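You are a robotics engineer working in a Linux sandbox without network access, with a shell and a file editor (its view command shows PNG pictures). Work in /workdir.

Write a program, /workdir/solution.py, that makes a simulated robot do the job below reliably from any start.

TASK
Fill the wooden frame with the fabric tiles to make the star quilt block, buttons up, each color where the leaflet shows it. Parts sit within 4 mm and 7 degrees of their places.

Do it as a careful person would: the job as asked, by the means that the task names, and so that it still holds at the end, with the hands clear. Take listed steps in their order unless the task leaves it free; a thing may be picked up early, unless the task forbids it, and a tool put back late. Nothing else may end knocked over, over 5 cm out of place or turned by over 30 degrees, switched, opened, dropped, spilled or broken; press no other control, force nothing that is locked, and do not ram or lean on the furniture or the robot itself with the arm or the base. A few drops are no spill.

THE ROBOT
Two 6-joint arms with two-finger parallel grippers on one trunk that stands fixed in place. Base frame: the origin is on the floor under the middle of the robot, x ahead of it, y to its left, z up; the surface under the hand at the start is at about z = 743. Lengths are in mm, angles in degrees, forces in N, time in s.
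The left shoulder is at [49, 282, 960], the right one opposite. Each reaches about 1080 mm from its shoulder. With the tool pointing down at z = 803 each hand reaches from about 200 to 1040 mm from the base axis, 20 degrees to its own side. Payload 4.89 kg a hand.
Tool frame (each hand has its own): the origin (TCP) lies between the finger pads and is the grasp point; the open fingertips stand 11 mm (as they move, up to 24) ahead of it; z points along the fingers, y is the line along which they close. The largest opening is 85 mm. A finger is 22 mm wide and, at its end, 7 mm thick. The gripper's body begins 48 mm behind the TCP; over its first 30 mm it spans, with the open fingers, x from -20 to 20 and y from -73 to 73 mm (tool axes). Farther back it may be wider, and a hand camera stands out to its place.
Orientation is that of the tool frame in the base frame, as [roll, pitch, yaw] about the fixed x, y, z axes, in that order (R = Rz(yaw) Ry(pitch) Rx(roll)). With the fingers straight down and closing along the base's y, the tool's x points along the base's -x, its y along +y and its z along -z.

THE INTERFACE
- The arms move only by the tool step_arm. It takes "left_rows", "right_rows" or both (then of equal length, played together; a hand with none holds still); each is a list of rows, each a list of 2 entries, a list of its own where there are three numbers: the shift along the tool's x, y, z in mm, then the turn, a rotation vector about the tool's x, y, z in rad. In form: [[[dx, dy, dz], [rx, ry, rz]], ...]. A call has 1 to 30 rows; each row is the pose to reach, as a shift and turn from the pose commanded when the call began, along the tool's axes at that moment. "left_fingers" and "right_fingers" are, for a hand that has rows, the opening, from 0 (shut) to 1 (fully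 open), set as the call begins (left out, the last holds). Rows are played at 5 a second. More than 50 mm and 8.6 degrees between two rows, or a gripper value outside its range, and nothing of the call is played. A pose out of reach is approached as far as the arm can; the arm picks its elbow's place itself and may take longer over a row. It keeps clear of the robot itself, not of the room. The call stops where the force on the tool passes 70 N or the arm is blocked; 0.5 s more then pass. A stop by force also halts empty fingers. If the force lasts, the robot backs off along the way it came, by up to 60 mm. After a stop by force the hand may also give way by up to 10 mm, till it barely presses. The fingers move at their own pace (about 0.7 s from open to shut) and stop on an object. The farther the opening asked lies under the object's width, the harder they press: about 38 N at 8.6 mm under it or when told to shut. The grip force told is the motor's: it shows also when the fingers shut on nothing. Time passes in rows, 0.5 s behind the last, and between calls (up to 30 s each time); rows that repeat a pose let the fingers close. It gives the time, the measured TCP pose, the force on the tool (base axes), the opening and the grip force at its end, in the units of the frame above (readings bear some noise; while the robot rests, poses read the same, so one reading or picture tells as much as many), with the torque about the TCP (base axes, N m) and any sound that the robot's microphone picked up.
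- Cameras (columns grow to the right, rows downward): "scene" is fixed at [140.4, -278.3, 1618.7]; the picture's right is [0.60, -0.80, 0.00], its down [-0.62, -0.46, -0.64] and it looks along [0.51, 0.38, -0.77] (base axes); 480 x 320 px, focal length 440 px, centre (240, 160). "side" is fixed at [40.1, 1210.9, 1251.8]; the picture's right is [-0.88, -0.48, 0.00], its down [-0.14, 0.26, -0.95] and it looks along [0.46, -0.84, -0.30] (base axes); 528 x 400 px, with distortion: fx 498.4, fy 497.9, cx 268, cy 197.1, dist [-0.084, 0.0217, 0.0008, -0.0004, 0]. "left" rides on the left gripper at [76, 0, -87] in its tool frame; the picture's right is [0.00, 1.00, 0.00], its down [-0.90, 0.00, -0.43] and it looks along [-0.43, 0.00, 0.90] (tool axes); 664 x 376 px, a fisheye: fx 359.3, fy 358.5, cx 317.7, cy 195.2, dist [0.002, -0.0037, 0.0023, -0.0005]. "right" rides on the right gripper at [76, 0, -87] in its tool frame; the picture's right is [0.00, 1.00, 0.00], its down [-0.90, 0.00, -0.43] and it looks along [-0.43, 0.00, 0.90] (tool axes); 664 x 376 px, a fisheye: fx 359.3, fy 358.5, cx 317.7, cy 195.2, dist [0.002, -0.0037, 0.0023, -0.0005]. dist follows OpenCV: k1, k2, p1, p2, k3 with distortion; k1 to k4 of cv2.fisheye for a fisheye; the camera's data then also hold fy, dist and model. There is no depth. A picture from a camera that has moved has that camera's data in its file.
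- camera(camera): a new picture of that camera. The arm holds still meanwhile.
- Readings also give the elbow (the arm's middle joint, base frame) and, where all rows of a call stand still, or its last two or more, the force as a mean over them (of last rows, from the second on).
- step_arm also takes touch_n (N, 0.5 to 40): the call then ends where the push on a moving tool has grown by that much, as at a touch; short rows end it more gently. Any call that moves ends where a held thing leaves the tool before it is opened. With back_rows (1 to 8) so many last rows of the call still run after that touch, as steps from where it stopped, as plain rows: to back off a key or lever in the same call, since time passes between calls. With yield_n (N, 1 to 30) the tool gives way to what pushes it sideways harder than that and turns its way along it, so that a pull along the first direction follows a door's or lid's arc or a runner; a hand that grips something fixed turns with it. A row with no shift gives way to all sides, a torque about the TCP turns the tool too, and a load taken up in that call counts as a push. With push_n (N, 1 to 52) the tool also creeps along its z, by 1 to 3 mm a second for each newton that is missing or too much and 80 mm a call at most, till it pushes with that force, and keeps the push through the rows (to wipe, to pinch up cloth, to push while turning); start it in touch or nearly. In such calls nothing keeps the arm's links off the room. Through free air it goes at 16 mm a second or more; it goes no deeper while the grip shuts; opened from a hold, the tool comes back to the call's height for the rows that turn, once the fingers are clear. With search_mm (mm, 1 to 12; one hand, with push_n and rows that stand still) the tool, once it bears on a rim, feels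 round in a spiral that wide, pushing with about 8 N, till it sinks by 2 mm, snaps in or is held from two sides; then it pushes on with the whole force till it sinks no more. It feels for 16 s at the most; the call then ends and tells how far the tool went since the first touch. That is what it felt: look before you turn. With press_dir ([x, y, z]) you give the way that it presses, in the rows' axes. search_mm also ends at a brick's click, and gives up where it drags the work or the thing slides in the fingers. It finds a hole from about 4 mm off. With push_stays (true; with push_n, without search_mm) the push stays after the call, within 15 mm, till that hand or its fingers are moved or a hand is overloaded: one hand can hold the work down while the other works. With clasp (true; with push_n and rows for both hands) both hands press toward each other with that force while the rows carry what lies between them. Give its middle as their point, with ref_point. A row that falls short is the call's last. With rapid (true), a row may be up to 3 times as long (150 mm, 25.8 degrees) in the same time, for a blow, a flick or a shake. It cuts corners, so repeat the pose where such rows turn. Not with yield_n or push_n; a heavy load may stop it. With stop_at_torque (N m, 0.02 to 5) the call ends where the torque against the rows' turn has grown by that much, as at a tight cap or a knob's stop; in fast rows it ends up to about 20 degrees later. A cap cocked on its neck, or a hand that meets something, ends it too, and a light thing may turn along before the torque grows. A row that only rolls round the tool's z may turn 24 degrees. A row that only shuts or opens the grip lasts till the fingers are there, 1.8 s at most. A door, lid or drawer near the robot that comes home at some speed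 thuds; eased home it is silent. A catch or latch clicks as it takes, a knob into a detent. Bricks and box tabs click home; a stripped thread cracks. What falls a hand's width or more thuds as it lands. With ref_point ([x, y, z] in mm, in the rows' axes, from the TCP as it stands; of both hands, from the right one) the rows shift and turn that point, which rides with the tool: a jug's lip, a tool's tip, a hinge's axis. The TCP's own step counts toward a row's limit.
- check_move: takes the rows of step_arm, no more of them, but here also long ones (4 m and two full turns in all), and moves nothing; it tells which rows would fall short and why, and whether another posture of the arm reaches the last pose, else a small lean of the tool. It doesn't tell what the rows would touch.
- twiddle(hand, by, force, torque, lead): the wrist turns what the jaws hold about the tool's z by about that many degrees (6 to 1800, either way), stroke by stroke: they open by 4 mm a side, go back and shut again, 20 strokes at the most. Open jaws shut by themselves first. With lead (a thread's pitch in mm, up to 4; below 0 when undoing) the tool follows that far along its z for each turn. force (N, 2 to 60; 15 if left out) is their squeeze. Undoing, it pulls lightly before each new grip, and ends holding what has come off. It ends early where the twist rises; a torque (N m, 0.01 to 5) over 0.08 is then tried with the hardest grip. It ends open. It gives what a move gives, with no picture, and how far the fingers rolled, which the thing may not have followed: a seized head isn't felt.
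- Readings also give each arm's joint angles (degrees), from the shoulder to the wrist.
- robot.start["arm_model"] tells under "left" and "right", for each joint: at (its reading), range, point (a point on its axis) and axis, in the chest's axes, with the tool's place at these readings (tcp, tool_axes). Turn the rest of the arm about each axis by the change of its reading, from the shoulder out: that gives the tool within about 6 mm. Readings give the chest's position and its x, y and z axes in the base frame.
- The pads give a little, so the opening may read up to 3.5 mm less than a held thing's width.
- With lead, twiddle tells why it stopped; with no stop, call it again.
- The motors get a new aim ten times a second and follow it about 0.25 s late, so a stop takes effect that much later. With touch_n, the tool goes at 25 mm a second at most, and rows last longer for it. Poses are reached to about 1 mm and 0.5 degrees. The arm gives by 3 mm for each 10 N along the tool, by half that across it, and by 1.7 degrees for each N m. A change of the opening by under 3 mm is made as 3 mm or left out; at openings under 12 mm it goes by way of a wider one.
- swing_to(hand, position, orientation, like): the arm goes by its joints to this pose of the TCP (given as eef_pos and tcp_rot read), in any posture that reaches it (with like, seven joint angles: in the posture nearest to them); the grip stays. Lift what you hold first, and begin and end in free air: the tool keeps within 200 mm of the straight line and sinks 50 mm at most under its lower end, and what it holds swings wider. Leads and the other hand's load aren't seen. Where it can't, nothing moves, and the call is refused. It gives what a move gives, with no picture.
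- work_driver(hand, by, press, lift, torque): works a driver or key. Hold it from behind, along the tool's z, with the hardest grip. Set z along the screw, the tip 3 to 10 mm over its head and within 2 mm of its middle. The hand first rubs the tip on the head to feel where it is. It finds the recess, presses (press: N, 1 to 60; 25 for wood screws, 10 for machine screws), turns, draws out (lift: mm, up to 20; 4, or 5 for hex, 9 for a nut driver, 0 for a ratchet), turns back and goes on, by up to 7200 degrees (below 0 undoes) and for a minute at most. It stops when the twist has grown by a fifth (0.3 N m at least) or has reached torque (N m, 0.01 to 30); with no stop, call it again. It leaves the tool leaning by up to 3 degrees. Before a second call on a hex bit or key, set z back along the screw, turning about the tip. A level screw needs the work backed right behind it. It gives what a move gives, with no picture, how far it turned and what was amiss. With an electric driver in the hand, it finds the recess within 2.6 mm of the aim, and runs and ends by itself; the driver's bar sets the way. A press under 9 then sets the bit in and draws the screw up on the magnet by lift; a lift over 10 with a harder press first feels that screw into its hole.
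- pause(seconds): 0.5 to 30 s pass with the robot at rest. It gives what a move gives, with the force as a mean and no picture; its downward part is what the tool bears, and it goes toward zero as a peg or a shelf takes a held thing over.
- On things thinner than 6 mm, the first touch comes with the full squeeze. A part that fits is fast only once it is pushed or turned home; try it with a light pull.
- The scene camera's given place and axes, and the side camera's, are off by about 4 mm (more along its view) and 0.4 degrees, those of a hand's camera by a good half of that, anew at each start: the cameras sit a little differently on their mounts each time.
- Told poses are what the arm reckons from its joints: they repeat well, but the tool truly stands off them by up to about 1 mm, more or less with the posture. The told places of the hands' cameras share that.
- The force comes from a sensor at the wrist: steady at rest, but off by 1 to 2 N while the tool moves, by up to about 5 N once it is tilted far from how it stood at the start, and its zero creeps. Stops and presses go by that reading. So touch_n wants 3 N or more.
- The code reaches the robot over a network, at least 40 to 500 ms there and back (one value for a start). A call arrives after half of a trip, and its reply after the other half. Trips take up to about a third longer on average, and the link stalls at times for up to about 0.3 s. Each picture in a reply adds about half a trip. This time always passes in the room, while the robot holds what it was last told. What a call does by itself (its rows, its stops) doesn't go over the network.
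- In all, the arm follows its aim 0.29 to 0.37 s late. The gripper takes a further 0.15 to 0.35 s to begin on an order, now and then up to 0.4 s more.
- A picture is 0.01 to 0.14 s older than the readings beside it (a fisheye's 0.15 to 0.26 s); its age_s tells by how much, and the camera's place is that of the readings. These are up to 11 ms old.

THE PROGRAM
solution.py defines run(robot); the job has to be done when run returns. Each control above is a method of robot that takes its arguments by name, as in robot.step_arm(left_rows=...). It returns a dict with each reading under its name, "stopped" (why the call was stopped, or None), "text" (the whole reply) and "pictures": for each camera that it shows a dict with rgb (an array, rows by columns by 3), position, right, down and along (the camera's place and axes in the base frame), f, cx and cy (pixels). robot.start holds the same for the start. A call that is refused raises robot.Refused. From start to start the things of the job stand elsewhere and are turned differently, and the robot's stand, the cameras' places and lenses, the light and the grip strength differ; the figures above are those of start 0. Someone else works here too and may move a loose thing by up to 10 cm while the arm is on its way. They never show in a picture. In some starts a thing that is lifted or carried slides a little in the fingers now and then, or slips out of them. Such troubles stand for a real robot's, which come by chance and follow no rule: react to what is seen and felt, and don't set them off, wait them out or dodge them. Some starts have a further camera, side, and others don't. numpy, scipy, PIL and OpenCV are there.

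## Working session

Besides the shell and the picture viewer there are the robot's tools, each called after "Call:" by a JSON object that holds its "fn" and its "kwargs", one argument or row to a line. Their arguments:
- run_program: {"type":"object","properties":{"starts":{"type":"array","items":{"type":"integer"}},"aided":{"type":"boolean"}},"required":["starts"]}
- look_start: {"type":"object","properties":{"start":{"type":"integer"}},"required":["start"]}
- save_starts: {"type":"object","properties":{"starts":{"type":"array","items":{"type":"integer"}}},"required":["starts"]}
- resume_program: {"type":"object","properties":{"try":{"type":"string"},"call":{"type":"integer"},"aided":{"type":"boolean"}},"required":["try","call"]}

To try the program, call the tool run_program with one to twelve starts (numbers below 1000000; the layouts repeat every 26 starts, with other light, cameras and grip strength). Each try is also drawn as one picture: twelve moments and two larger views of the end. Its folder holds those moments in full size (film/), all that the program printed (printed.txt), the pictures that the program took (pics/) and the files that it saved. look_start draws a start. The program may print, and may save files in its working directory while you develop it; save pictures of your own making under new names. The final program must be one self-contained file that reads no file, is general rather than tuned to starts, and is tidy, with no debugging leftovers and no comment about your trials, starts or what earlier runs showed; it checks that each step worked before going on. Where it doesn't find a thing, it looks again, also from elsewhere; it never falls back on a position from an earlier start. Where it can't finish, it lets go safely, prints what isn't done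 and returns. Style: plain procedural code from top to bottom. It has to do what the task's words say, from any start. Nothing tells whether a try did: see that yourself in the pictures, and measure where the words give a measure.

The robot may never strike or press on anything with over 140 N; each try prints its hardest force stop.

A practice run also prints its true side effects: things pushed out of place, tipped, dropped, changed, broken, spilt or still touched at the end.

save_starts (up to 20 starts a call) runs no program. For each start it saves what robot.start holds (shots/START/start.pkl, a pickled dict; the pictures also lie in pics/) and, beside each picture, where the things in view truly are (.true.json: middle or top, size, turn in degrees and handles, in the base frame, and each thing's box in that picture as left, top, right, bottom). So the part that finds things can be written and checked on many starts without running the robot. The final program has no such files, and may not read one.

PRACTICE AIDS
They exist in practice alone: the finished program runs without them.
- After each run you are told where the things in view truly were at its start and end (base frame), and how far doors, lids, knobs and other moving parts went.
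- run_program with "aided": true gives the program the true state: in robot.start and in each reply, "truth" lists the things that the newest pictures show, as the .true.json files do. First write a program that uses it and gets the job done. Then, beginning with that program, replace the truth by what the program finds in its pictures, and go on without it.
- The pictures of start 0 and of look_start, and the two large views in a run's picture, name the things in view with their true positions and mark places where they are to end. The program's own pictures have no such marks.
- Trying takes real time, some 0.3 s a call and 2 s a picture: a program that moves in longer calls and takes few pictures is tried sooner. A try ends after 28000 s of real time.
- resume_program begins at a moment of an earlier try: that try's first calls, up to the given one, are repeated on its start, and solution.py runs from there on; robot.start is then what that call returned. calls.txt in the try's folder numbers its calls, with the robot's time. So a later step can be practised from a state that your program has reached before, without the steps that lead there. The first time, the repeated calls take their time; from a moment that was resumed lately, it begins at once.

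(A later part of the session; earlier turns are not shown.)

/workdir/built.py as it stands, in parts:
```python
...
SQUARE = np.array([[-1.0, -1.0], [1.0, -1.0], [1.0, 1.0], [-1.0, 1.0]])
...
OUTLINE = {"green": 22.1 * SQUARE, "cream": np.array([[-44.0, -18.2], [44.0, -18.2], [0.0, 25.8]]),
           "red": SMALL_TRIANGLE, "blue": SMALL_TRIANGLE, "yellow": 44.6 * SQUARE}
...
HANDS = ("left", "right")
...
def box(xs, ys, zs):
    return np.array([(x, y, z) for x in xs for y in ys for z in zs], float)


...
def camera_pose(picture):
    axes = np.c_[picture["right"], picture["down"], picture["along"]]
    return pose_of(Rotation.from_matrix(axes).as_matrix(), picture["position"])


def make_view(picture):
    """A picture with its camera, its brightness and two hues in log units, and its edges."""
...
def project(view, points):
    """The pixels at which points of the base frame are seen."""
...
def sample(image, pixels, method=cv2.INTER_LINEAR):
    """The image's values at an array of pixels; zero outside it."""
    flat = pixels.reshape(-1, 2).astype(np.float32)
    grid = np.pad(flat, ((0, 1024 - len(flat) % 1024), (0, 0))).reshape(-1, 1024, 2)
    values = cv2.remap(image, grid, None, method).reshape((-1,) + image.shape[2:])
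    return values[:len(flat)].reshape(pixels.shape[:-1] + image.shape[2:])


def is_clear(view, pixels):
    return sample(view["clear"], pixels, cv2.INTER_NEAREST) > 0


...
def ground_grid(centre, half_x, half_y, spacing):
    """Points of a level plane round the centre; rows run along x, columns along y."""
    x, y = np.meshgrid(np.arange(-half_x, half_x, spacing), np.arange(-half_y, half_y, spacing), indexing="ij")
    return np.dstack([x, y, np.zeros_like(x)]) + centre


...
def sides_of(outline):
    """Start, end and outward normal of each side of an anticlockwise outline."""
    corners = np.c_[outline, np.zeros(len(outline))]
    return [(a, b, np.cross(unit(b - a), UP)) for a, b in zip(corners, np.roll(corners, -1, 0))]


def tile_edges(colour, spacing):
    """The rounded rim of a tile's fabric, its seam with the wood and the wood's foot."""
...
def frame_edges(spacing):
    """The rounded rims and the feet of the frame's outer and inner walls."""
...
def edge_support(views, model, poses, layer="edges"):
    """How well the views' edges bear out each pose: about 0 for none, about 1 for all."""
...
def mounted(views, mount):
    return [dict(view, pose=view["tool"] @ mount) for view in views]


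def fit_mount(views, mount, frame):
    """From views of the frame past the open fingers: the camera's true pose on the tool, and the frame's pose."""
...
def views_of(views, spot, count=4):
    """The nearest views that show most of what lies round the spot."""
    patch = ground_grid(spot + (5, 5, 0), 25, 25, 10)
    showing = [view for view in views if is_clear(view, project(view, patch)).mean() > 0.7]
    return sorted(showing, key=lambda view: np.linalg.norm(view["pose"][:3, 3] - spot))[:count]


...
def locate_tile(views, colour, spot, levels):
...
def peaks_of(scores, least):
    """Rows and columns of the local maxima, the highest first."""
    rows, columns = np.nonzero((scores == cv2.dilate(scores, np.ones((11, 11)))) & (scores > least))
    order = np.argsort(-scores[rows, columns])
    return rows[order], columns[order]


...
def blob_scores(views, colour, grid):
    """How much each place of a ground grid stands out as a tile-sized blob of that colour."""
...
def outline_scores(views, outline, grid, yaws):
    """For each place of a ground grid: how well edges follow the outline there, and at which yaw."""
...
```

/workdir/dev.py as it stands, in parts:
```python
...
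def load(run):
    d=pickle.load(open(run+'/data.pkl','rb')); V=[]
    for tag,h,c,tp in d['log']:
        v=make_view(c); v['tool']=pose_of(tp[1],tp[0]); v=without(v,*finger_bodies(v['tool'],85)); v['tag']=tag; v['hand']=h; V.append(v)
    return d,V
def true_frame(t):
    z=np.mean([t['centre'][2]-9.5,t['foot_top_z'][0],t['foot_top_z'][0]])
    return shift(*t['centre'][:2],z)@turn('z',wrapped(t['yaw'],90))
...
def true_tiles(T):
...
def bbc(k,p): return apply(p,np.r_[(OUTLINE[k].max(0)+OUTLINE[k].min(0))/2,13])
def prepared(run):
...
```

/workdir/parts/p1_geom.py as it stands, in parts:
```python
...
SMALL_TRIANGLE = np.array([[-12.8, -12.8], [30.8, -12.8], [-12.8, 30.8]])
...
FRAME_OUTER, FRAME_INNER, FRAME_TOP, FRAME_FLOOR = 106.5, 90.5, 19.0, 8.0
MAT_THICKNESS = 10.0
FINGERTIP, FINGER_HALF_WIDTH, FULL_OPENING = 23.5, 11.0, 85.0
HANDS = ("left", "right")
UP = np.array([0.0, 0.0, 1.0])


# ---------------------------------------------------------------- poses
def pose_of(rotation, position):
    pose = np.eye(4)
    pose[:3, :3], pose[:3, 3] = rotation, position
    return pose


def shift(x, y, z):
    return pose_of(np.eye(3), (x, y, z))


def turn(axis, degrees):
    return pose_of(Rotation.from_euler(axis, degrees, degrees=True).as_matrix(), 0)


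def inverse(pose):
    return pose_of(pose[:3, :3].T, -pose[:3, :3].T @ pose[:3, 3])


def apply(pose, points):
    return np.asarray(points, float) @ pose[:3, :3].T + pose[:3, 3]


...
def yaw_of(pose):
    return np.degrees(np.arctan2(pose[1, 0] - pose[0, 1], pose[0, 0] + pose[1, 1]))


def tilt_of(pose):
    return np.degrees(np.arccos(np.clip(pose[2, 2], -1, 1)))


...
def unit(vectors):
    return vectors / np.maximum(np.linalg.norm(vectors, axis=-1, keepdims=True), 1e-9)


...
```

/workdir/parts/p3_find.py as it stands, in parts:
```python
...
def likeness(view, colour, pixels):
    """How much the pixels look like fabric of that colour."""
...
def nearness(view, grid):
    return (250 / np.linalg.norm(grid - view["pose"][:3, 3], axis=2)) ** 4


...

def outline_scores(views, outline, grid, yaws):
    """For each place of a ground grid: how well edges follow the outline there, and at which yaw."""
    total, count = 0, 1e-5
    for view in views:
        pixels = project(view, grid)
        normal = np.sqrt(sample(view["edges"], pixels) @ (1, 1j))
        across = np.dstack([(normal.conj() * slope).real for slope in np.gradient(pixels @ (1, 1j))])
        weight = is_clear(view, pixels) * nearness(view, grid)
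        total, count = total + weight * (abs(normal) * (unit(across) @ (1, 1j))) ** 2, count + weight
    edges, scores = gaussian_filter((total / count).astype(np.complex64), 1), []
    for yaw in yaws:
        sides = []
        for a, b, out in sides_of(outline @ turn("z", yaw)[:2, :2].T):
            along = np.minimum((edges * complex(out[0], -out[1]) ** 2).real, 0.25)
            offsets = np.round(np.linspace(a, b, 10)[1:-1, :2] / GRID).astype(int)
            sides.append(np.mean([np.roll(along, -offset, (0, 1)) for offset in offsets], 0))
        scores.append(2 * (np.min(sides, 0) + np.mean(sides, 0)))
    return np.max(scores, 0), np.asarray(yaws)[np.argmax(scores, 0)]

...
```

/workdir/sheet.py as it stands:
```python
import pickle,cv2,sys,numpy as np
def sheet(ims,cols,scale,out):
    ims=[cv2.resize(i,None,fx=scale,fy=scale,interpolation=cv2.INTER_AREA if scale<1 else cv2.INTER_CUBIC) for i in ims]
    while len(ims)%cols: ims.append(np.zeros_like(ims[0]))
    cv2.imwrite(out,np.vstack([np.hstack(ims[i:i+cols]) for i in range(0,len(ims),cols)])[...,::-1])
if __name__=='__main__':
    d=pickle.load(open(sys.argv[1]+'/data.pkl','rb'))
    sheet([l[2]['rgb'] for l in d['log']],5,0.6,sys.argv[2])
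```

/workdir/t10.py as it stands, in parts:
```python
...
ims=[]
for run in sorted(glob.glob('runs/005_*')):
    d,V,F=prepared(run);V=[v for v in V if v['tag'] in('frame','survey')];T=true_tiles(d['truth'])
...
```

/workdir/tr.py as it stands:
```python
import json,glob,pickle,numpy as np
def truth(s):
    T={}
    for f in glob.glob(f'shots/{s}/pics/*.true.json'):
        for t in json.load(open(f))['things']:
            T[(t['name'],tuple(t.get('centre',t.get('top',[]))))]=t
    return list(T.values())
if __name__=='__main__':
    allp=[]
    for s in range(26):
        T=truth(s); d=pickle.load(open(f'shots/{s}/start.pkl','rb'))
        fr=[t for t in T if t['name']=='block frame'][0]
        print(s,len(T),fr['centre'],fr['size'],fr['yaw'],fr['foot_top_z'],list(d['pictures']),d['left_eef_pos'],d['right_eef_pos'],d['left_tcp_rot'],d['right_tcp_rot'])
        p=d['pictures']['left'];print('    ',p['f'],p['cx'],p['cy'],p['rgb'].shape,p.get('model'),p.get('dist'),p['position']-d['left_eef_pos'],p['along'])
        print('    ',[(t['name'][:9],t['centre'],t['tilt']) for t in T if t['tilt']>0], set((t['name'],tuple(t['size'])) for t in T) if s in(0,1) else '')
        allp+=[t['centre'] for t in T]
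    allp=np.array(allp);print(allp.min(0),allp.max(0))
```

```bash
cd /workdir && cat > t9.py <<'E'
from dev import *
for run in sorted(glob.glob('runs/005_*')):
    d,V,F=prepared(run);V=[v for v in V if v['tag'] in('frame','survey')];T=true_tiles(d['truth'])
    grid=ground_grid(F[:3,3]+[-50,0,10.],300,480,3);print(run)
    for k in OUTLINE:
        t=time.time()
        sc=outline_scores(V,OUTLINE[k],grid,range(0,360,10) if k=='cream' else range(0,90,6))[0] if k in('cream','yellow') else blob_scores(V,k,grid)
        pk=peaks_of(sc,.003);S=grid[pk];B=sc[pk];L=apply(inverse(F),S)
        ok=~((L[:,0]>180)&(abs(L[:,1])<230));S=S[ok];B=B[ok];L=L[ok];o=[]
        for s in S[:3 if k=='yellow' else 7]:
            vs=views_of(V,s)
            if not vs: continue
            tl=locate_tile(vs,k,s,[F[2,3],F[2,3]-10]);c=bbc(k,tl['pose']);tt=min((x for x in T if x[0]==k),key=lambda x:np.linalg.norm(x[1]-c))
            e=np.linalg.norm(tt[1]-c)
            o.append('%.2f/%.2f t%d'%(tl['merit'],edge_support(vs,tile_edges(k,4),tl['pose'][None])[0],tilt_of(tl['pose']))+('[%.1f t%d]'%(e,tt[3]) if e<25 else ''))
        print('  ',k,'%.1fs'%(time.time()-t),' | '.join(o))
E
python t9.py
```

```text
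runs/005_start1
   green 2.2s 0.77/0.76 t2[1.1 t0] | 0.78/0.78 t1[1.2 t0] | 0.78/0.81 t18[1.0 t19] | 0.68/0.67 t0[0.5 t0] | 0.71/0.71 t0[0.5 t0] | 0.33/0.37 t49 | 0.38/0.44 t9
   cream 2.9s 0.87/0.88 t0[1.1 t0] | 0.88/0.93 t2[1.2 t0] | 0.86/0.86 t0[0.7 t0] | 0.80/0.79 t3[0.3 t0] | 0.52/0.34 t132 | 0.46/0.37 t12 | 0.52/0.38 t171
   red 2.3s 0.91/0.85 t1[1.0 t0] | 0.79/0.69 t0[1.1 t0] | 0.76/0.73 t4[0.4 t0] | 0.89/0.84 t3[0.9 t0] | 0.57/0.50 t3 | 0.53/0.43 t7 | 0.45/0.31 t128
   blue 2.1s 0.87/0.81 t6[0.7 t0] | 0.74/0.68 t9 | 0.81/0.78 t0[1.0 t0] | 0.75/0.73 t0 | 0.54/0.55 t56 | 0.52/0.53 t44 | 0.41/0.39 t50
   yellow 1.9s 0.71/0.89 t0[1.0 t0] | 0.31/0.29 t172 | 0.29/0.19 t75
runs/005_start15
   green 2.5s 0.82/0.79 t1[0.5 t0] | 0.74/0.72 t16[1.1 t15] | 0.74/0.69 t0[0.4 t0] | 0.75/0.74 t0[1.0 t0] | 0.25/0.34 t28 | 0.24/0.33 t10 | 0.27/0.36 t6
   cream 2.5s 0.83/0.75 t5[1.0 t0] | 0.90/0.87 t2[1.0 t0] | 0.89/0.86 t11[0.9 t12] | 0.70/0.49 t12[8.7 t38] | 0.48/0.34 t176 | 0.47/0.27 t170 | 0.44/0.19 t126
   red 2.0s 0.77/0.67 t1[1.1 t0] | 0.82/0.75 t2[1.1 t0] | 0.83/0.78 t1[0.9 t0] | 0.78/0.75 t1[0.5 t0] | 0.56/0.46 t115 | 0.54/0.37 t160 | 0.51/0.38 t117
   blue 2.1s 0.78/0.69 t28 | 0.85/0.80 t2[0.8 t0] | 0.85/0.79 t4[0.6 t0] | 0.85/0.79 t4 | 0.48/0.53 t0 | 0.53/0.57 t10 | 0.46/0.57 t132
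   yellow 0.9s 0.80/0.71 t176[3.1 t0] | 0.41/0.41 t146
runs/005_start22
   green 2.0s 0.83/0.74 t0[1.1 t0] | 0.78/0.74 t12[1.9 t12] | 0.82/0.80 t0[1.6 t0] | 0.83/0.80 t0[0.9 t0] | 0.14/0.05 t97 | 0.09/0.02 t45 | 0.21/0.29 t30
   cream 2.9s 0.77/0.74 t1[1.0 t0] | 0.89/0.89 t1[1.1 t0] | 0.90/0.89 t1[1.4 t0] | 0.82/0.82 t26[0.7 t28] | 0.47/0.26 t36 | 0.48/0.35 t145 | 0.43/0.26 t101
   red 2.6s 0.88/0.84 t0[1.7 t0] | 0.84/0.86 t1[0.9 t0] | 0.67/0.56 t31[1.2 t35] | 0.75/0.80 t4[0.9 t0] | 0.44/0.33 t40 | 0.59/0.40 t119 | 0.51/0.44 t11
   blue 2.5s 0.83/0.72 t2 | 0.90/0.84 t13[1.2 t15] | 0.82/0.71 t3[5.0 t0] | 0.81/0.73 t1 | 0.53/0.47 t57 | 0.53/0.52 t17 | 0.51/0.45 t8
   yellow 1.2s 0.75/0.75 t0[1.7 t0] | 0.17/0.22 t171
runs/005_start3
   green 3.3s 0.87/0.86 t1[0.5 t0] | 0.78/0.75 t2[1.0 t0] | 0.82/0.82 t0[0.5 t0] | 0.74/0.69 t0[0.3 t0] | 0.30/0.40 t16 | 0.31/0.40 t150 | 0.31/0.37 t9
   cream 3.0s 0.87/0.83 t2[1.5 t0] | 0.90/0.93 t2[0.8 t0] | 0.92/0.91 t3[1.8 t0] | 0.88/0.85 t1[1.3 t0] | 0.64/0.42 t64 | 0.43/0.38 t178 | 0.37/0.31 t170
   red 2.6s 0.78/0.70 t13[1.4 t15] | 0.83/0.77 t2[0.5 t0] | 0.93/0.92 t2[1.3 t0] | 0.76/0.73 t90[0.6 t90] | 0.43/0.37 t90 | 0.38/0.34 t125 | 0.42/0.32 t86
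   blue 2.5s 0.94/0.88 t14 | 0.89/0.84 t1[0.6 t0] | 0.88/0.84 t3 | 0.87/0.82 t1[1.4 t0] | 0.60/0.69 t2 | 0.55/0.60 t6 | 0.48/0.60 t1
   yellow 0.7s 0.69/0.78 t9[1.2 t10] | 0.43/0.76 t32
runs/005_start6
   green 2.0s 0.78/0.78 t0[0.7 t0] | 0.81/0.80 t0[0.9 t0] | 0.79/0.77 t2[0.8 t0] | 0.76/0.79 t19[0.7 t20] | 0.31/0.44 t97 | 0.35/0.56 t102 | 0.16/0.14 t90
   cream 3.0s 0.93/0.91 t1[0.2 t0] | 0.83/0.78 t1[0.9 t0] | 0.89/0.85 t1[1.3 t0] | 0.94/0.85 t15[0.5 t11] | 0.63/0.44 t171 | 0.57/0.33 t161 | 0.43/0.25 t138
   red 2.6s 0.89/0.84 t1[0.8 t0] | 0.83/0.81 t2[1.0 t0] | 0.88/0.84 t1[1.1 t0] | 0.77/0.75 t113[0.4 t114] | 0.55/0.35 t120 | 0.41/0.26 t95 | 0.61/0.52 t5
   blue 2.5s 0.87/0.81 t1 | 0.86/0.82 t0[1.2 t0] | 0.87/0.84 t2 | 0.88/0.86 t0[1.0 t0] | 0.49/0.56 t20 | 0.53/0.55 t60 | 0.51/0.60 t7
   yellow 1.9s 0.74/0.86 t0[0.9 t0] | 0.30/0.21 t51 | 0.28/0.10 t78
runs/005_start7
   green 2.6s 0.88/0.86 t0[0.7 t0] | 0.83/0.79 t0[1.2 t0] | 0.83/0.79 t0[1.2 t0] | 0.87/0.86 t2[0.6 t0] | 0.80/0.76 t0[1.2 t0] | 0.29/0.38 t12 | 0.20/0.29 t2
   cream 3.2s 0.82/0.74 t2[0.7 t0] | 0.94/0.86 t2[2.3 t0] | 0.86/0.81 t0[1.5 t0] | 0.87/0.85 t1[0.5 t0] | 0.61/0.41 t141 | 0.47/0.17 t63 | 0.54/0.46 t172
   red 2.4s 0.92/0.87 t4[1.4 t0] | 0.86/0.82 t1[1.2 t0] | 0.80/0.74 t5[1.3 t0] | 0.88/0.82 t0[0.7 t0] | 0.45/0.40 t60 | 0.58/0.39 t109 | 0.54/0.39 t112
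   blue 2.5s 0.89/0.85 t0 | 0.87/0.81 t0[1.2 t0] | 0.90/0.86 t2[0.7 t0] | 0.86/0.80 t2 | 0.57/0.52 t57 | 0.54/0.58 t2 | 0.43/0.34 t61
   yellow 2.0s 0.81/0.78 t0[2.7 t0] | 0.14/0.24 t6 | 0.13/0.22 t7
```

```bash
cd /workdir && cat > t11.py <<'E'
from dev import *
from tr import truth
for s in range(26):
    d=pickle.load(open(f'shots/{s}/start.pkl','rb'));F=true_frame([t for t in truth(s) if t['name']=='block frame'][0])
    grid=ground_grid(np.array([750,100,765.]),400,650,3);t=time.time()
    tot=0;per=[];yw=0
    for n,p in d['pictures'].items():
        v=make_view(p);sc,yaws=outline_scores([v],99*SQUARE,grid,range(-45,45,5))
        sc2=[outline_scores([v],h*SQUARE,grid,range(-45,45,5)) for h in(91,106)]
        sc=np.maximum(sc2[0][0]+sc2[1][0],0)/2
        i=np.unravel_index(sc.argmax(),sc.shape);per.append('%s %.2f(%d)'%(n[:2],sc.max(),np.linalg.norm(grid[i][:2]-F[:2,3])))
        tot=tot+gaussian_filter(sc**4*np.exp(4j*np.radians(sc2[0][1])),3)
    pk=peaks_of(abs(tot),0);S=grid[pk];B=abs(tot[pk]);far=np.linalg.norm(S-S[0],axis=1)>40
    print(s,(S[0]-F[:3,3]).round(),'%.1f'%(np.degrees(np.angle(tot[pk][0]))/4-yaw_of(F)),'%.3f %.3f'%(B[0],B[far][0]),per,'%.1fs'%(time.time()-t))
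E
python t11.py
```

```text
0 [ 5. -4. 12.] -0.7 1.641 0.042 ['sc 1.00(4)', 'ri 1.00(5)', 'le 0.85(5)', 'si 1.00(26)'] 1.0s
1 [-7.  3. 10.] 0.3 1.025 0.021 ['sc 1.00(15)', 'ri 0.96(3)', 'le 0.70(3)', 'si 0.98(38)'] 1.0s
2 [-1.  5. 16.] -0.1 1.474 0.016 ['sc 1.00(11)', 'ri 0.98(1)', 'le 0.75(8)', 'si 0.98(24)'] 0.9s
3 [ 0. -1.  7.] 0.3 0.836 0.015 ['sc 1.00(11)', 'ri 0.77(1)', 'le 0.68(3)', 'si 0.99(27)'] 0.9s
4 [ 6. -8.  6.] -0.1 0.759 0.034 ['sc 1.00(20)', 'ri 0.48(7)', 'le 0.91(1)', 'si 1.00(34)'] 0.9s
5 [-4. 14. 23.] -0.3 1.489 0.016 ['sc 1.00(11)', 'ri 1.00(16)', 'le 0.78(6)', 'si 0.98(14)'] 1.0s
6 [ 7. -2. 12.] 0.6 1.658 0.020 ['sc 1.00(19)', 'ri 0.95(11)', 'le 1.00(5)', 'si 1.00(14)'] 1.0s
7 [ 1. -2. 14.] 1.1 1.497 0.026 ['sc 1.00(8)', 'ri 0.60(23)', 'le 1.00(8)', 'si 1.00(8)'] 1.0s
8 [-5. -1. 14.] -0.4 1.503 0.011 ['sc 1.00(5)', 'ri 0.79(11)', 'le 0.93(2)', 'si 0.99(6)'] 1.0s
9 [1. 0. 6.] -0.3 1.662 0.025 ['sc 1.00(5)', 'ri 1.00(9)', 'le 1.00(4)', 'si 1.00(11)'] 1.0s
10 [ 7.  5. 10.] -0.2 1.602 0.034 ['sc 1.00(9)', 'ri 0.80(8)', 'le 0.82(10)', 'si 1.00(17)'] 1.0s
11 [-7.  1. 20.] -0.8 1.122 0.029 ['sc 1.00(19)', 'ri 0.32(226)', 'le 0.59(13)', 'si 0.98(5)'] 1.0s
12 [-2. -2. 15.] -0.1 1.768 0.071 ['sc 1.00(9)', 'ri 0.94(8)', 'le 1.00(8)', 'si 1.00(8)'] 1.0s
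13 [-3. -2. 18.] 0.9 1.714 0.027 ['sc 1.00(12)', 'ri 0.91(12)', 'le 0.99(5)', 'si 0.99(2)'] 1.0s
14 [-5. -5. 24.] 0.6 1.062 0.023 ['sc 1.00(14)', 'ri 0.86(11)', 'le 0.87(8)', 'si 0.97(19)'] 1.0s
15 [ 7. -1.  6.] -0.3 1.340 0.031 ['sc 1.00(14)', 'ri 0.99(8)', 'le 0.90(7)', 'si 0.98(38)'] 1.0s
16 [-6.  2. 22.] 0.0 1.646 0.025 ['sc 1.00(8)', 'ri 0.92(11)', 'le 1.00(9)', 'si 1.00(22)'] 1.0s
17 [ 5.  1. 10.] -0.4 1.565 0.025 ['sc 1.00(13)', 'ri 0.81(8)', 'le 0.78(5)', 'si 0.99(6)'] 1.1s
18 [-8.  3. 15.] -1.7 1.157 0.010 ['sc 1.00(20)', 'ri 0.89(10)', 'le 0.67(5)', 'si 0.98(6)'] 1.0s
19 [5. 6. 6.] 0.3 0.789 0.018 ['sc 0.95(5)', 'ri 0.57(7)', 'le 0.62(14)', 'si 0.97(18)'] 1.0s
20 [ 2. 11. 18.] 0.8 1.555 0.013 ['sc 1.00(5)', 'ri 0.84(10)', 'le 1.00(2)', 'si 1.00(23)'] 1.0s
21 [-1. -6. 12.] -0.5 1.386 0.038 ['sc 1.00(13)', 'ri 0.57(34)', 'le 0.77(5)', 'si 0.99(7)'] 1.0s
22 [6. 0. 7.] -0.3 0.945 0.064 ['sc 0.64(117)', 'ri 0.97(10)', 'le 0.98(4)', 'si 0.99(35)'] 1.0s
23 [-2. -3. 22.] -1.1 1.611 0.049 ['sc 1.00(8)', 'ri 0.37(243)', 'le 1.00(11)', 'si 1.00(17)'] 1.0s
24 [ 1. -1.  7.] 0.8 0.937 0.017 ['sc 1.00(8)', 'ri 0.85(8)', 'le 0.83(1)', 'si 1.00(38)'] 1.0s
25 [-8.  2. 22.] -0.8 0.998 0.038 ['sc 1.00(11)', 'ri 0.69(8)', 'le 0.71(26)', 'si 0.98(12)'] 1.0s
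```

```bash
cd /workdir && cat > t12.py <<'E'
from dev import *
from tr import truth
ims=[]
for s in range(26):
    d=pickle.load(open(f'shots/{s}/start.pkl','rb'))
    for n in('side','scene'):
        if n not in d['pictures']: continue
        v=make_view(d['pictures'][n])
        for h in HANDS:
            T=pose_of(Rotation.from_euler('xyz',d[h+'_tcp_rot'],degrees=True).as_matrix(),d[h+'_eef_pos'])
            c=apply(T,(30,0,-80))
            if not is_clear(v,project(v,apply(T,box((-30,110),(-70,70),(-150,10))))).all(): continue
            im=cv2.resize(v['picture']['rgb'],None,fx=3,fy=3,interpolation=cv2.INTER_CUBIC);im=(255*(im/255.)**.6).astype(np.uint8)
            B=box((55,100),(-25,25),(-120,-80));px=(project(v,apply(T,B))+.5)*3-.5
            for i in range(8):
                for j in(1,2,4):
                    if not i&j: cv2.line(im,tuple(px[i].astype(int)),tuple(px[i+j].astype(int)),(255,0,0))
            q=project(v,c)*3;ims.append((np.linalg.norm(c-v['pose'][:3,3]),cv2.warpAffine(im,np.float32([[1,0,190-q[0]],[0,1,190-q[1]]]),(380,380))))
ims=[i for _,i in sorted(ims,key=lambda x:x[0])][:15]
sheet(ims,5,1,'v/a.png')
print(d['arm_model']['left'])
E
python t12.py; ls runs/005_start22/film
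```

```text
{'at': [-6.5, -0.84, 0.01, 113.28, 112.43, 89.95, -6.49], 'range': [[-170.0, 170.0], [-95.0, 112.0], [0.0, 0.0], [2.0, 164.0], [-66.0, 273.0], [-170.0, 170.0], [-175.0, 175.0]], 'point': [[60.0, 420.0, 0.0], [75.6, 282.9, 0.0], [75.6, 282.9, 0.0], [54.6, 412.3, 425.0], [414.6, 453.4, 275.4], [429.0, 327.2, 275.4], [528.3, 338.4, 175.4]], 'axis': [[0.0, 0.0, -1.0], [-0.1133, 0.9936, 0.0], [0.0, 0.0, 0.0], [-0.1133, 0.9936, 0.0], [0.1133, -0.9936, 0.0], [0.9936, 0.1133, 0.0], [-0.0001, 0.0008, 1.0]], 'slides': [False, False, False, False, False, False, False], 'tcp': [528.3, 338.3, 33.3], 'tool_axes': [[-1.0, -0.0002, -0.0001], [-0.0002, 1.0, -0.0008], [0.0001, -0.0008, -1.0]]}
00_0s.png
01_11s.png
02_18s.png
03_30s.png
04_36s.png
05_49s.png
06_55s.png
07_68s.png
08_74s.png
09_85s.png
10_92s.png
11_99s.png
```

View /workdir/v/a.png

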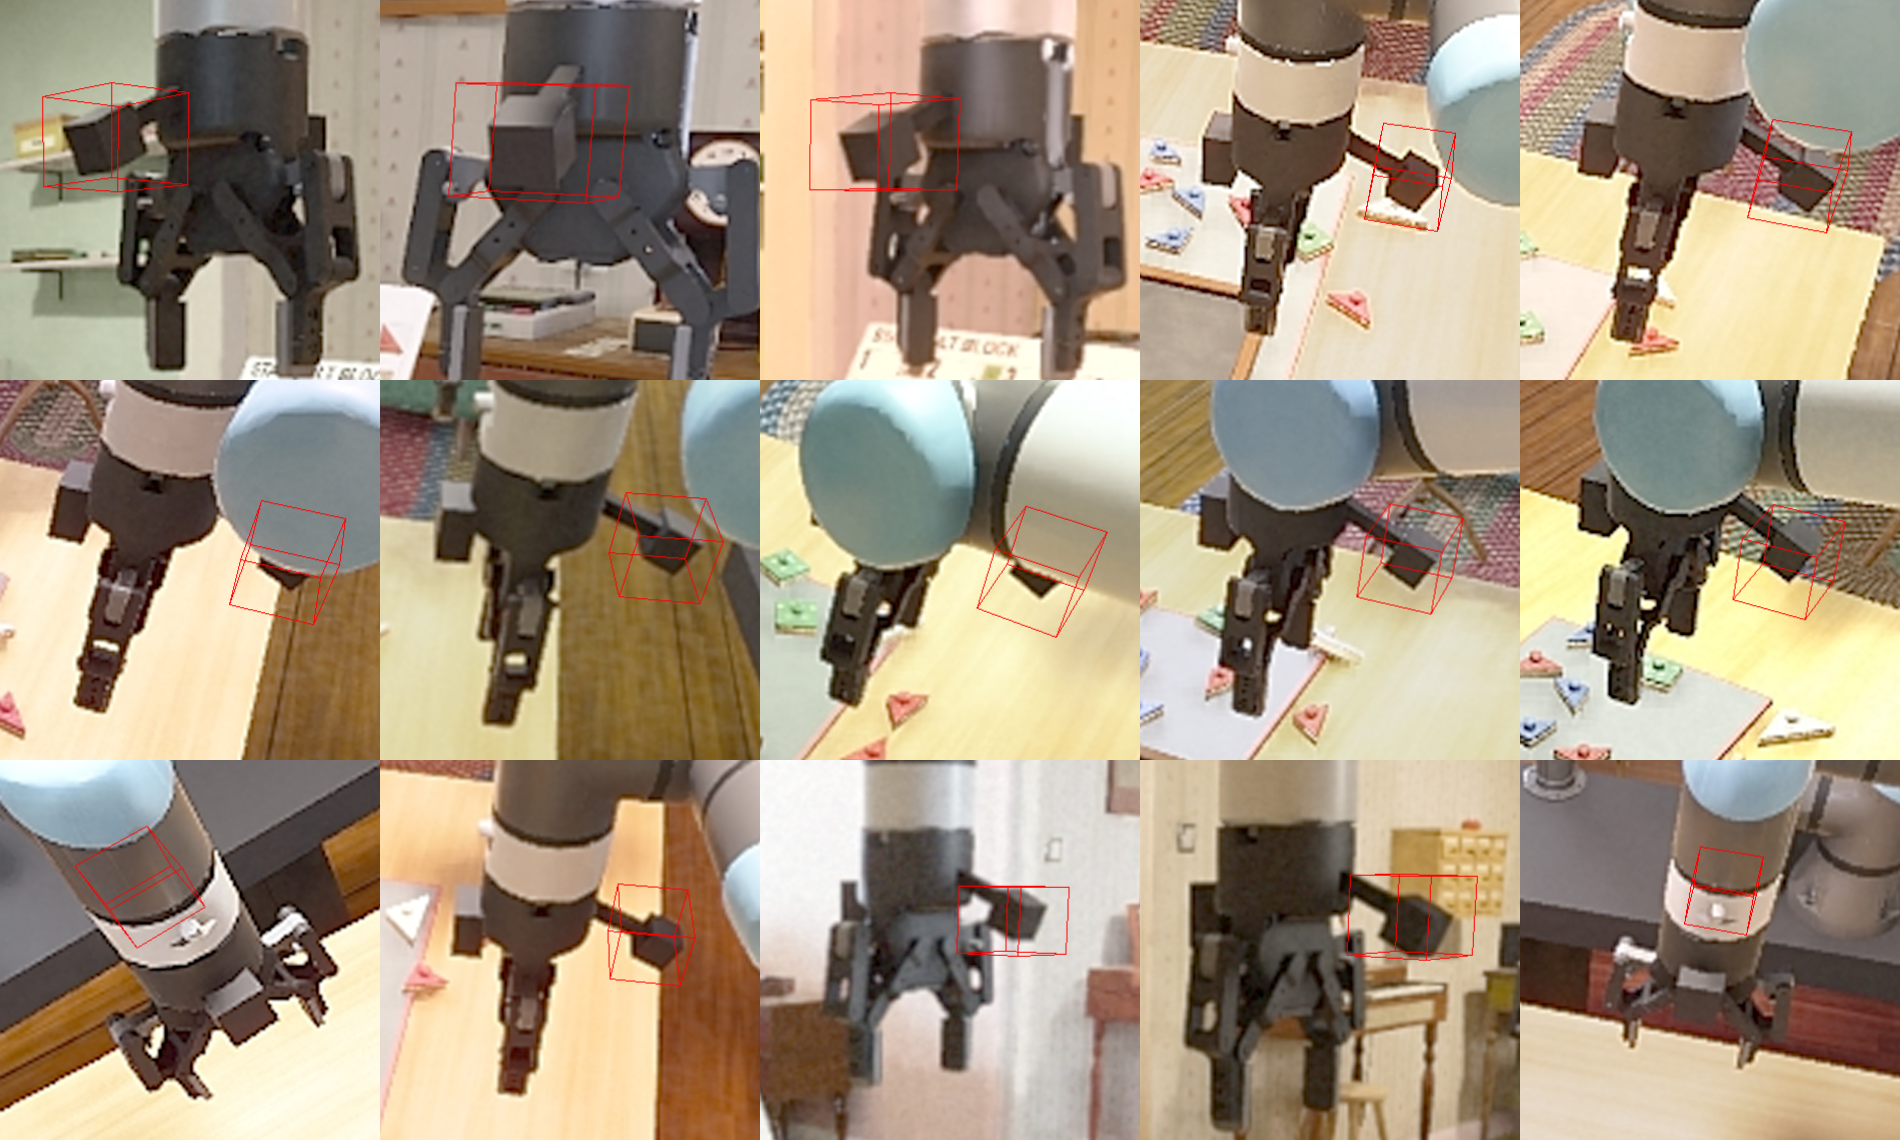

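```bash
cd /workdir && python - <<'E'
s=open('parts/p3_find.py').read()
a=s.index('def outline_scores')
s=s[:a]+'''def ground_edges(views, grid):
    """The views' edges on a ground grid, as complex numbers: strength, and twice the normal's angle."""
    total, count = 0, 1e-5
    for view in views:
        pixels = project(view, grid)
        normal = np.sqrt(sample(view["edges"], pixels) @ (1, 1j))
        across = np.dstack([(normal.conj() * slope).real for slope in np.gradient(pixels @ (1, 1j))])
        weight = is_clear(view, pixels) * nearness(view, grid)
        total, count = total + weight * (abs(normal) * (unit(across) @ (1, 1j))) ** 2, count + weight
    return gaussian_filter((total / count).astype(np.complex64), 1)


def outline_scores(edges, outline, yaws):
    """For each place of a ground grid: how well its edges follow the outline there, and at which yaw."""
    scores = []
    for yaw in yaws:
        sides = []
        for a, b, out in sides_of(outline @ turn("z", yaw)[:2, :2].T):
            along = np.minimum((edges * complex(out[0], -out[1]) ** 2).real, 0.25)
            offsets = np.round(np.linspace(a, b, 10)[1:-1, :2] / GRID).astype(int)
            sides.append(np.mean([np.roll(along, -offset, (0, 1)) for offset in offsets], 0))
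        scores.append(2 * (np.min(sides, 0) + np.mean(sides, 0)))
    return np.max(scores, 0), np.asarray(yaws)[np.argmax(scores, 0)]


def likely_spots(views, colour, grid):
    """Where on a ground grid a tile of that colour may lie, the likeliest first."""
    if colour in ("cream", "yellow"):
        yaws = range(0, 360 // SYMMETRY[colour], 9)
        return grid[peaks_of(outline_scores(ground_edges(views, grid), OUTLINE[colour], yaws)[0], 0.4)]
    return grid[peaks_of(blob_scores(views, colour, grid), 0.008)]


# ---------------------------------------------------------------- finding the frame, reading the leaflet

def spot_frame(views, level):
    """The frame's rough pose on ground of that height, or None."""
    grid, votes = ground_grid(np.array([750, 0, level + 0.8 * FRAME_TOP]), 450, 700, GRID), 0
    for view in views:
        edges = ground_edges([view], grid)
        for half in (FRAME_INNER, FRAME_OUTER):
            scores, yaws = outline_scores(edges, half * SQUARE, range(-45, 45, 5))
            votes = votes + gaussian_filter(np.maximum(scores, 0) ** 4 * np.exp(4j * np.radians(yaws)), 3)
    best = np.unravel_index(abs(votes).argmax(), votes.shape)
    if abs(votes[best]) < 0.4:
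        return None
    return shift(*grid[best][:2], level) @ turn("z", np.angle(votes[best], deg=True) / 4)


def block_places():
    """The places of the star block in the frame. Each is come into from its open side."""
    places = []
    for quarter in range(4):
        for colour, x, y, yaw, open_side in (("green", 67.5, -67.5, 0, (-1, 1)), ("cream", 0, -71.4, 0, (0, 1)),
                                             (None, 31.8, -58.2, 180, (-0.4, 1)), (None, -31.8, -58.2, -90, (0.4, 1))):
            side = turn("z", 90 * quarter)
            places.append({"colour": colour, "pose": side @ shift(x, y, FRAME_FLOOR) @ turn("z", yaw),
                           "open side": apply(side, open_side + (0,))})
    return places + [{"colour": "yellow", "pose": shift(0, 0, FRAME_FLOOR), "open side": np.zeros(3)}]


def place_mask(place):
    """Where the place lies in the leaflet's picture of the block, at one pixel a millimetre."""
    outline = OUTLINE.get(place["colour"], SMALL_TRIANGLE)
    corners = apply(place["pose"], np.c_[outline, np.zeros(len(outline))])[:, 1::-1]
    pixels = np.round((corners / FRAME_INNER + 1) * PRINTED_BLOCK / 2 - 0.5).astype(np.int32)
    return cv2.fillConvexPoly(np.zeros((PRINTED_BLOCK, PRINTED_BLOCK), np.float32), pixels, 1)


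def read_leaflet(views, frame, places):
    """Find the finished block on the leaflet behind the frame and give the star's points their colours.

    Gives the leaflet's plane, its z pointing out of the paper; None if it can't be read.
    """
    points = [place for place in places if place["colour"] is None]
    pattern = np.dstack([sum(place_mask(place) for place in places if place["colour"] == colour)
                         for colour in ("green", "yellow", None)])
    paper, matches = ground_grid(np.array([150, 0, 0]), 150, 330, 1), []
    for distance in range(110, 300, 6):
        plane = frame @ shift(distance, 0, -MAT_THICKNESS) @ turn("y", -LEAFLET_SLOPE)
        total, count = 0, 1e-3
        for view in views:
            pixels = project(view, apply(plane, paper))
            clear = is_clear(view, pixels)[..., None]
            inks = np.dstack([likeness(view, colour, pixels) for colour in ("green", "yellow", "red", "blue")])
            total, count = total + clear * np.minimum(inks, 0.3), count + clear
        inks = (total / count).astype(np.float32)
        merged = np.dstack([inks[..., :2], inks[..., 2:].max(2)])
        _, strength, _, (left, top) = cv2.minMaxLoc(cv2.matchTemplate(merged, pattern, cv2.TM_CCOEFF))
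        window = np.s_[top:top + PRINTED_BLOCK, left:left + PRINTED_BLOCK]
        agreement = cv2.matchTemplate(merged[window], pattern, cv2.TM_CCOEFF_NORMED).item()
        matches.append((strength * agreement, agreement, plane, inks[window][..., 2] - inks[window][..., 3]))
    _, agreement, plane, red_over_blue = max(matches, key=lambda match: match[0])
    shades = [np.average(red_over_blue, weights=place_mask(place)) for place in points]
    ranked = np.sort(shades)
    print(agreement, np.round(shades, 2), (inverse(frame) @ plane)[0, 3])  # DEBUG
    if agreement < 0.55 or ranked[4] - ranked[3] < 0.08:
        return None
    for place, shade in zip(points, shades):
        place["colour"] = "red" if shade >= ranked[4] else "blue"
    return plane

'''
open('parts/p3_find.py','w').write(s)
s=open('parts/p1_geom.py').read()
s=s.replace('MAT_THICKNESS = 10.0\n','''MAT_THICKNESS = 10.0
LEAFLET_SLOPE, PRINTED_BLOCK = 60.0, 77
SYMMETRY = {"green": 4, "cream": 1, "red": 1, "blue": 1, "yellow": 4}
SURE_MERIT = 0.65
GRID = 3.0
''')
open('parts/p1_geom.py','w').write(s)
E
cat > t13.py <<'E'
from dev import *
rng=np.random.default_rng(1)
for run in sorted(glob.glob('runs/005_*')):
    d,V,F=prepared(run);t=time.time()
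    read_leaflet(V[-1:],F,block_places());print(time.time()-t)
    read_leaflet([v for v in V if v['tag']=='frame'],F,block_places())
    for h in HANDS:
        vs=[v for v in V if v['hand']==h and v['tag']=='frame'];m0=inverse(vs[0]['tool'])@camera_pose(vs[0]['picture']);o=[]
        for i in range(6):
            F0=F@shift(*rng.choice([-1,1],3)*(10,10,12))@turn('z',rng.choice([-2,2]))
            m,f=fit_mount(vs,m0,F0);o.append('%.1f/%.2f'%(np.linalg.norm(f[:3,3]-F[:3,3]),edge_support(mounted(vs,m),frame_edges(6),f[None])[0]))
        print('   ',h,o)
E
python t13.py
```

```text
0.7734601497650146 [ 0.06 -0.19  0.12 -0.22  0.13 -0.21  0.12 -0.21] 182.0
1.6234195232391357
0.7085633277893066 [ 0.    0.    0.1  -0.17  0.12 -0.2   0.13 -0.21] 169.99999999999977
    left ['0.0/1.00', '0.0/1.00', '0.0/1.00', '0.0/1.00', '0.0/1.00', '17.5/0.54']
    right ['1.1/1.03', '1.1/1.03', '1.1/1.03', '1.1/1.03', '1.1/1.03', '1.1/1.03']
0.8375549912452698 [ 0.22 -0.21  0.21 -0.21  0.2  -0.21  0.21 -0.22] 187.9999999999999
1.6144402027130127
0.7624574303627014 [ 0.21 -0.2   0.   -0.21  0.21 -0.13  0.21 -0.21] 175.9999999999999
    left ['0.0/0.98', '4.6/0.56', '0.0/0.98', '0.0/0.98', '0.0/0.98', '0.0/0.98']
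    right ['0.3/0.97', '0.3/0.97', '7.8/0.65', '7.7/0.65', '7.8/0.65', '0.3/0.97']
0.7198984622955322 [ 0.12 -0.27  0.12 -0.26  0.12 -0.26  0.13 -0.26] 164.0000000000001
1.536163568496704
0.7796076536178589 [ 0.15 -0.21  0.09 -0.23  0.16 -0.27  0.14 -0.22] 176.0
    left ['0.0/1.02', '0.0/1.02', '0.0/1.02', '0.0/1.02', '0.0/1.02', '16.3/0.65']
    right ['1.4/0.98', '1.4/0.98', '4.0/0.70', '1.4/0.98', '1.4/0.98', '1.4/0.98']
0.8290563225746155 [ 0.11 -0.23  0.11 -0.23  0.11 -0.22  0.11 -0.21] 181.99999999999977
1.536017894744873
0.6965463161468506 [ 0.11 -0.21  0.   -0.08  0.1  -0.12  0.09 -0.22] 169.99999999999977
    left ['0.0/0.97', '0.0/0.97', '0.0/0.97', '0.0/0.97', '0.0/0.97', '0.0/0.97']
    right ['0.3/1.00', '0.3/1.00', '0.3/1.00', '6.9/0.68', '0.3/1.00', '0.3/1.00']
0.851357102394104 [ 0.18 -0.21  0.18 -0.22  0.18 -0.21  0.18 -0.21] 187.99999999999977
1.4621291160583496
0.8252305388450623 [ 0.19 -0.2   0.19 -0.21  0.18 -0.2   0.19 -0.21] 175.99999999999977
    left ['0.0/1.03', '0.0/1.03', '0.0/1.03', '0.0/1.03', '0.0/1.03', '0.0/1.03']
    right ['1.0/1.01', '1.0/1.01', '1.0/1.01', '2.1/0.50', '1.0/1.01', '2.1/0.50']
0.8350687026977539 [ 0.24 -0.24  0.22 -0.24  0.22 -0.24  0.23 -0.26] 181.9999999999999
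1.4540982246398926
0.7523796558380127 [ 0.23 -0.24  0.   -0.07  0.21 -0.22  0.2  -0.25] 169.9999999999999
    left ['0.0/0.96', '0.0/0.96', '0.0/0.96', '0.0/0.96', '0.0/0.96', '0.0/0.96']
    right ['6.5/0.71', '6.5/0.71', '1.3/0.99', '1.3/0.99', '1.3/0.99', '1.3/0.99']
```

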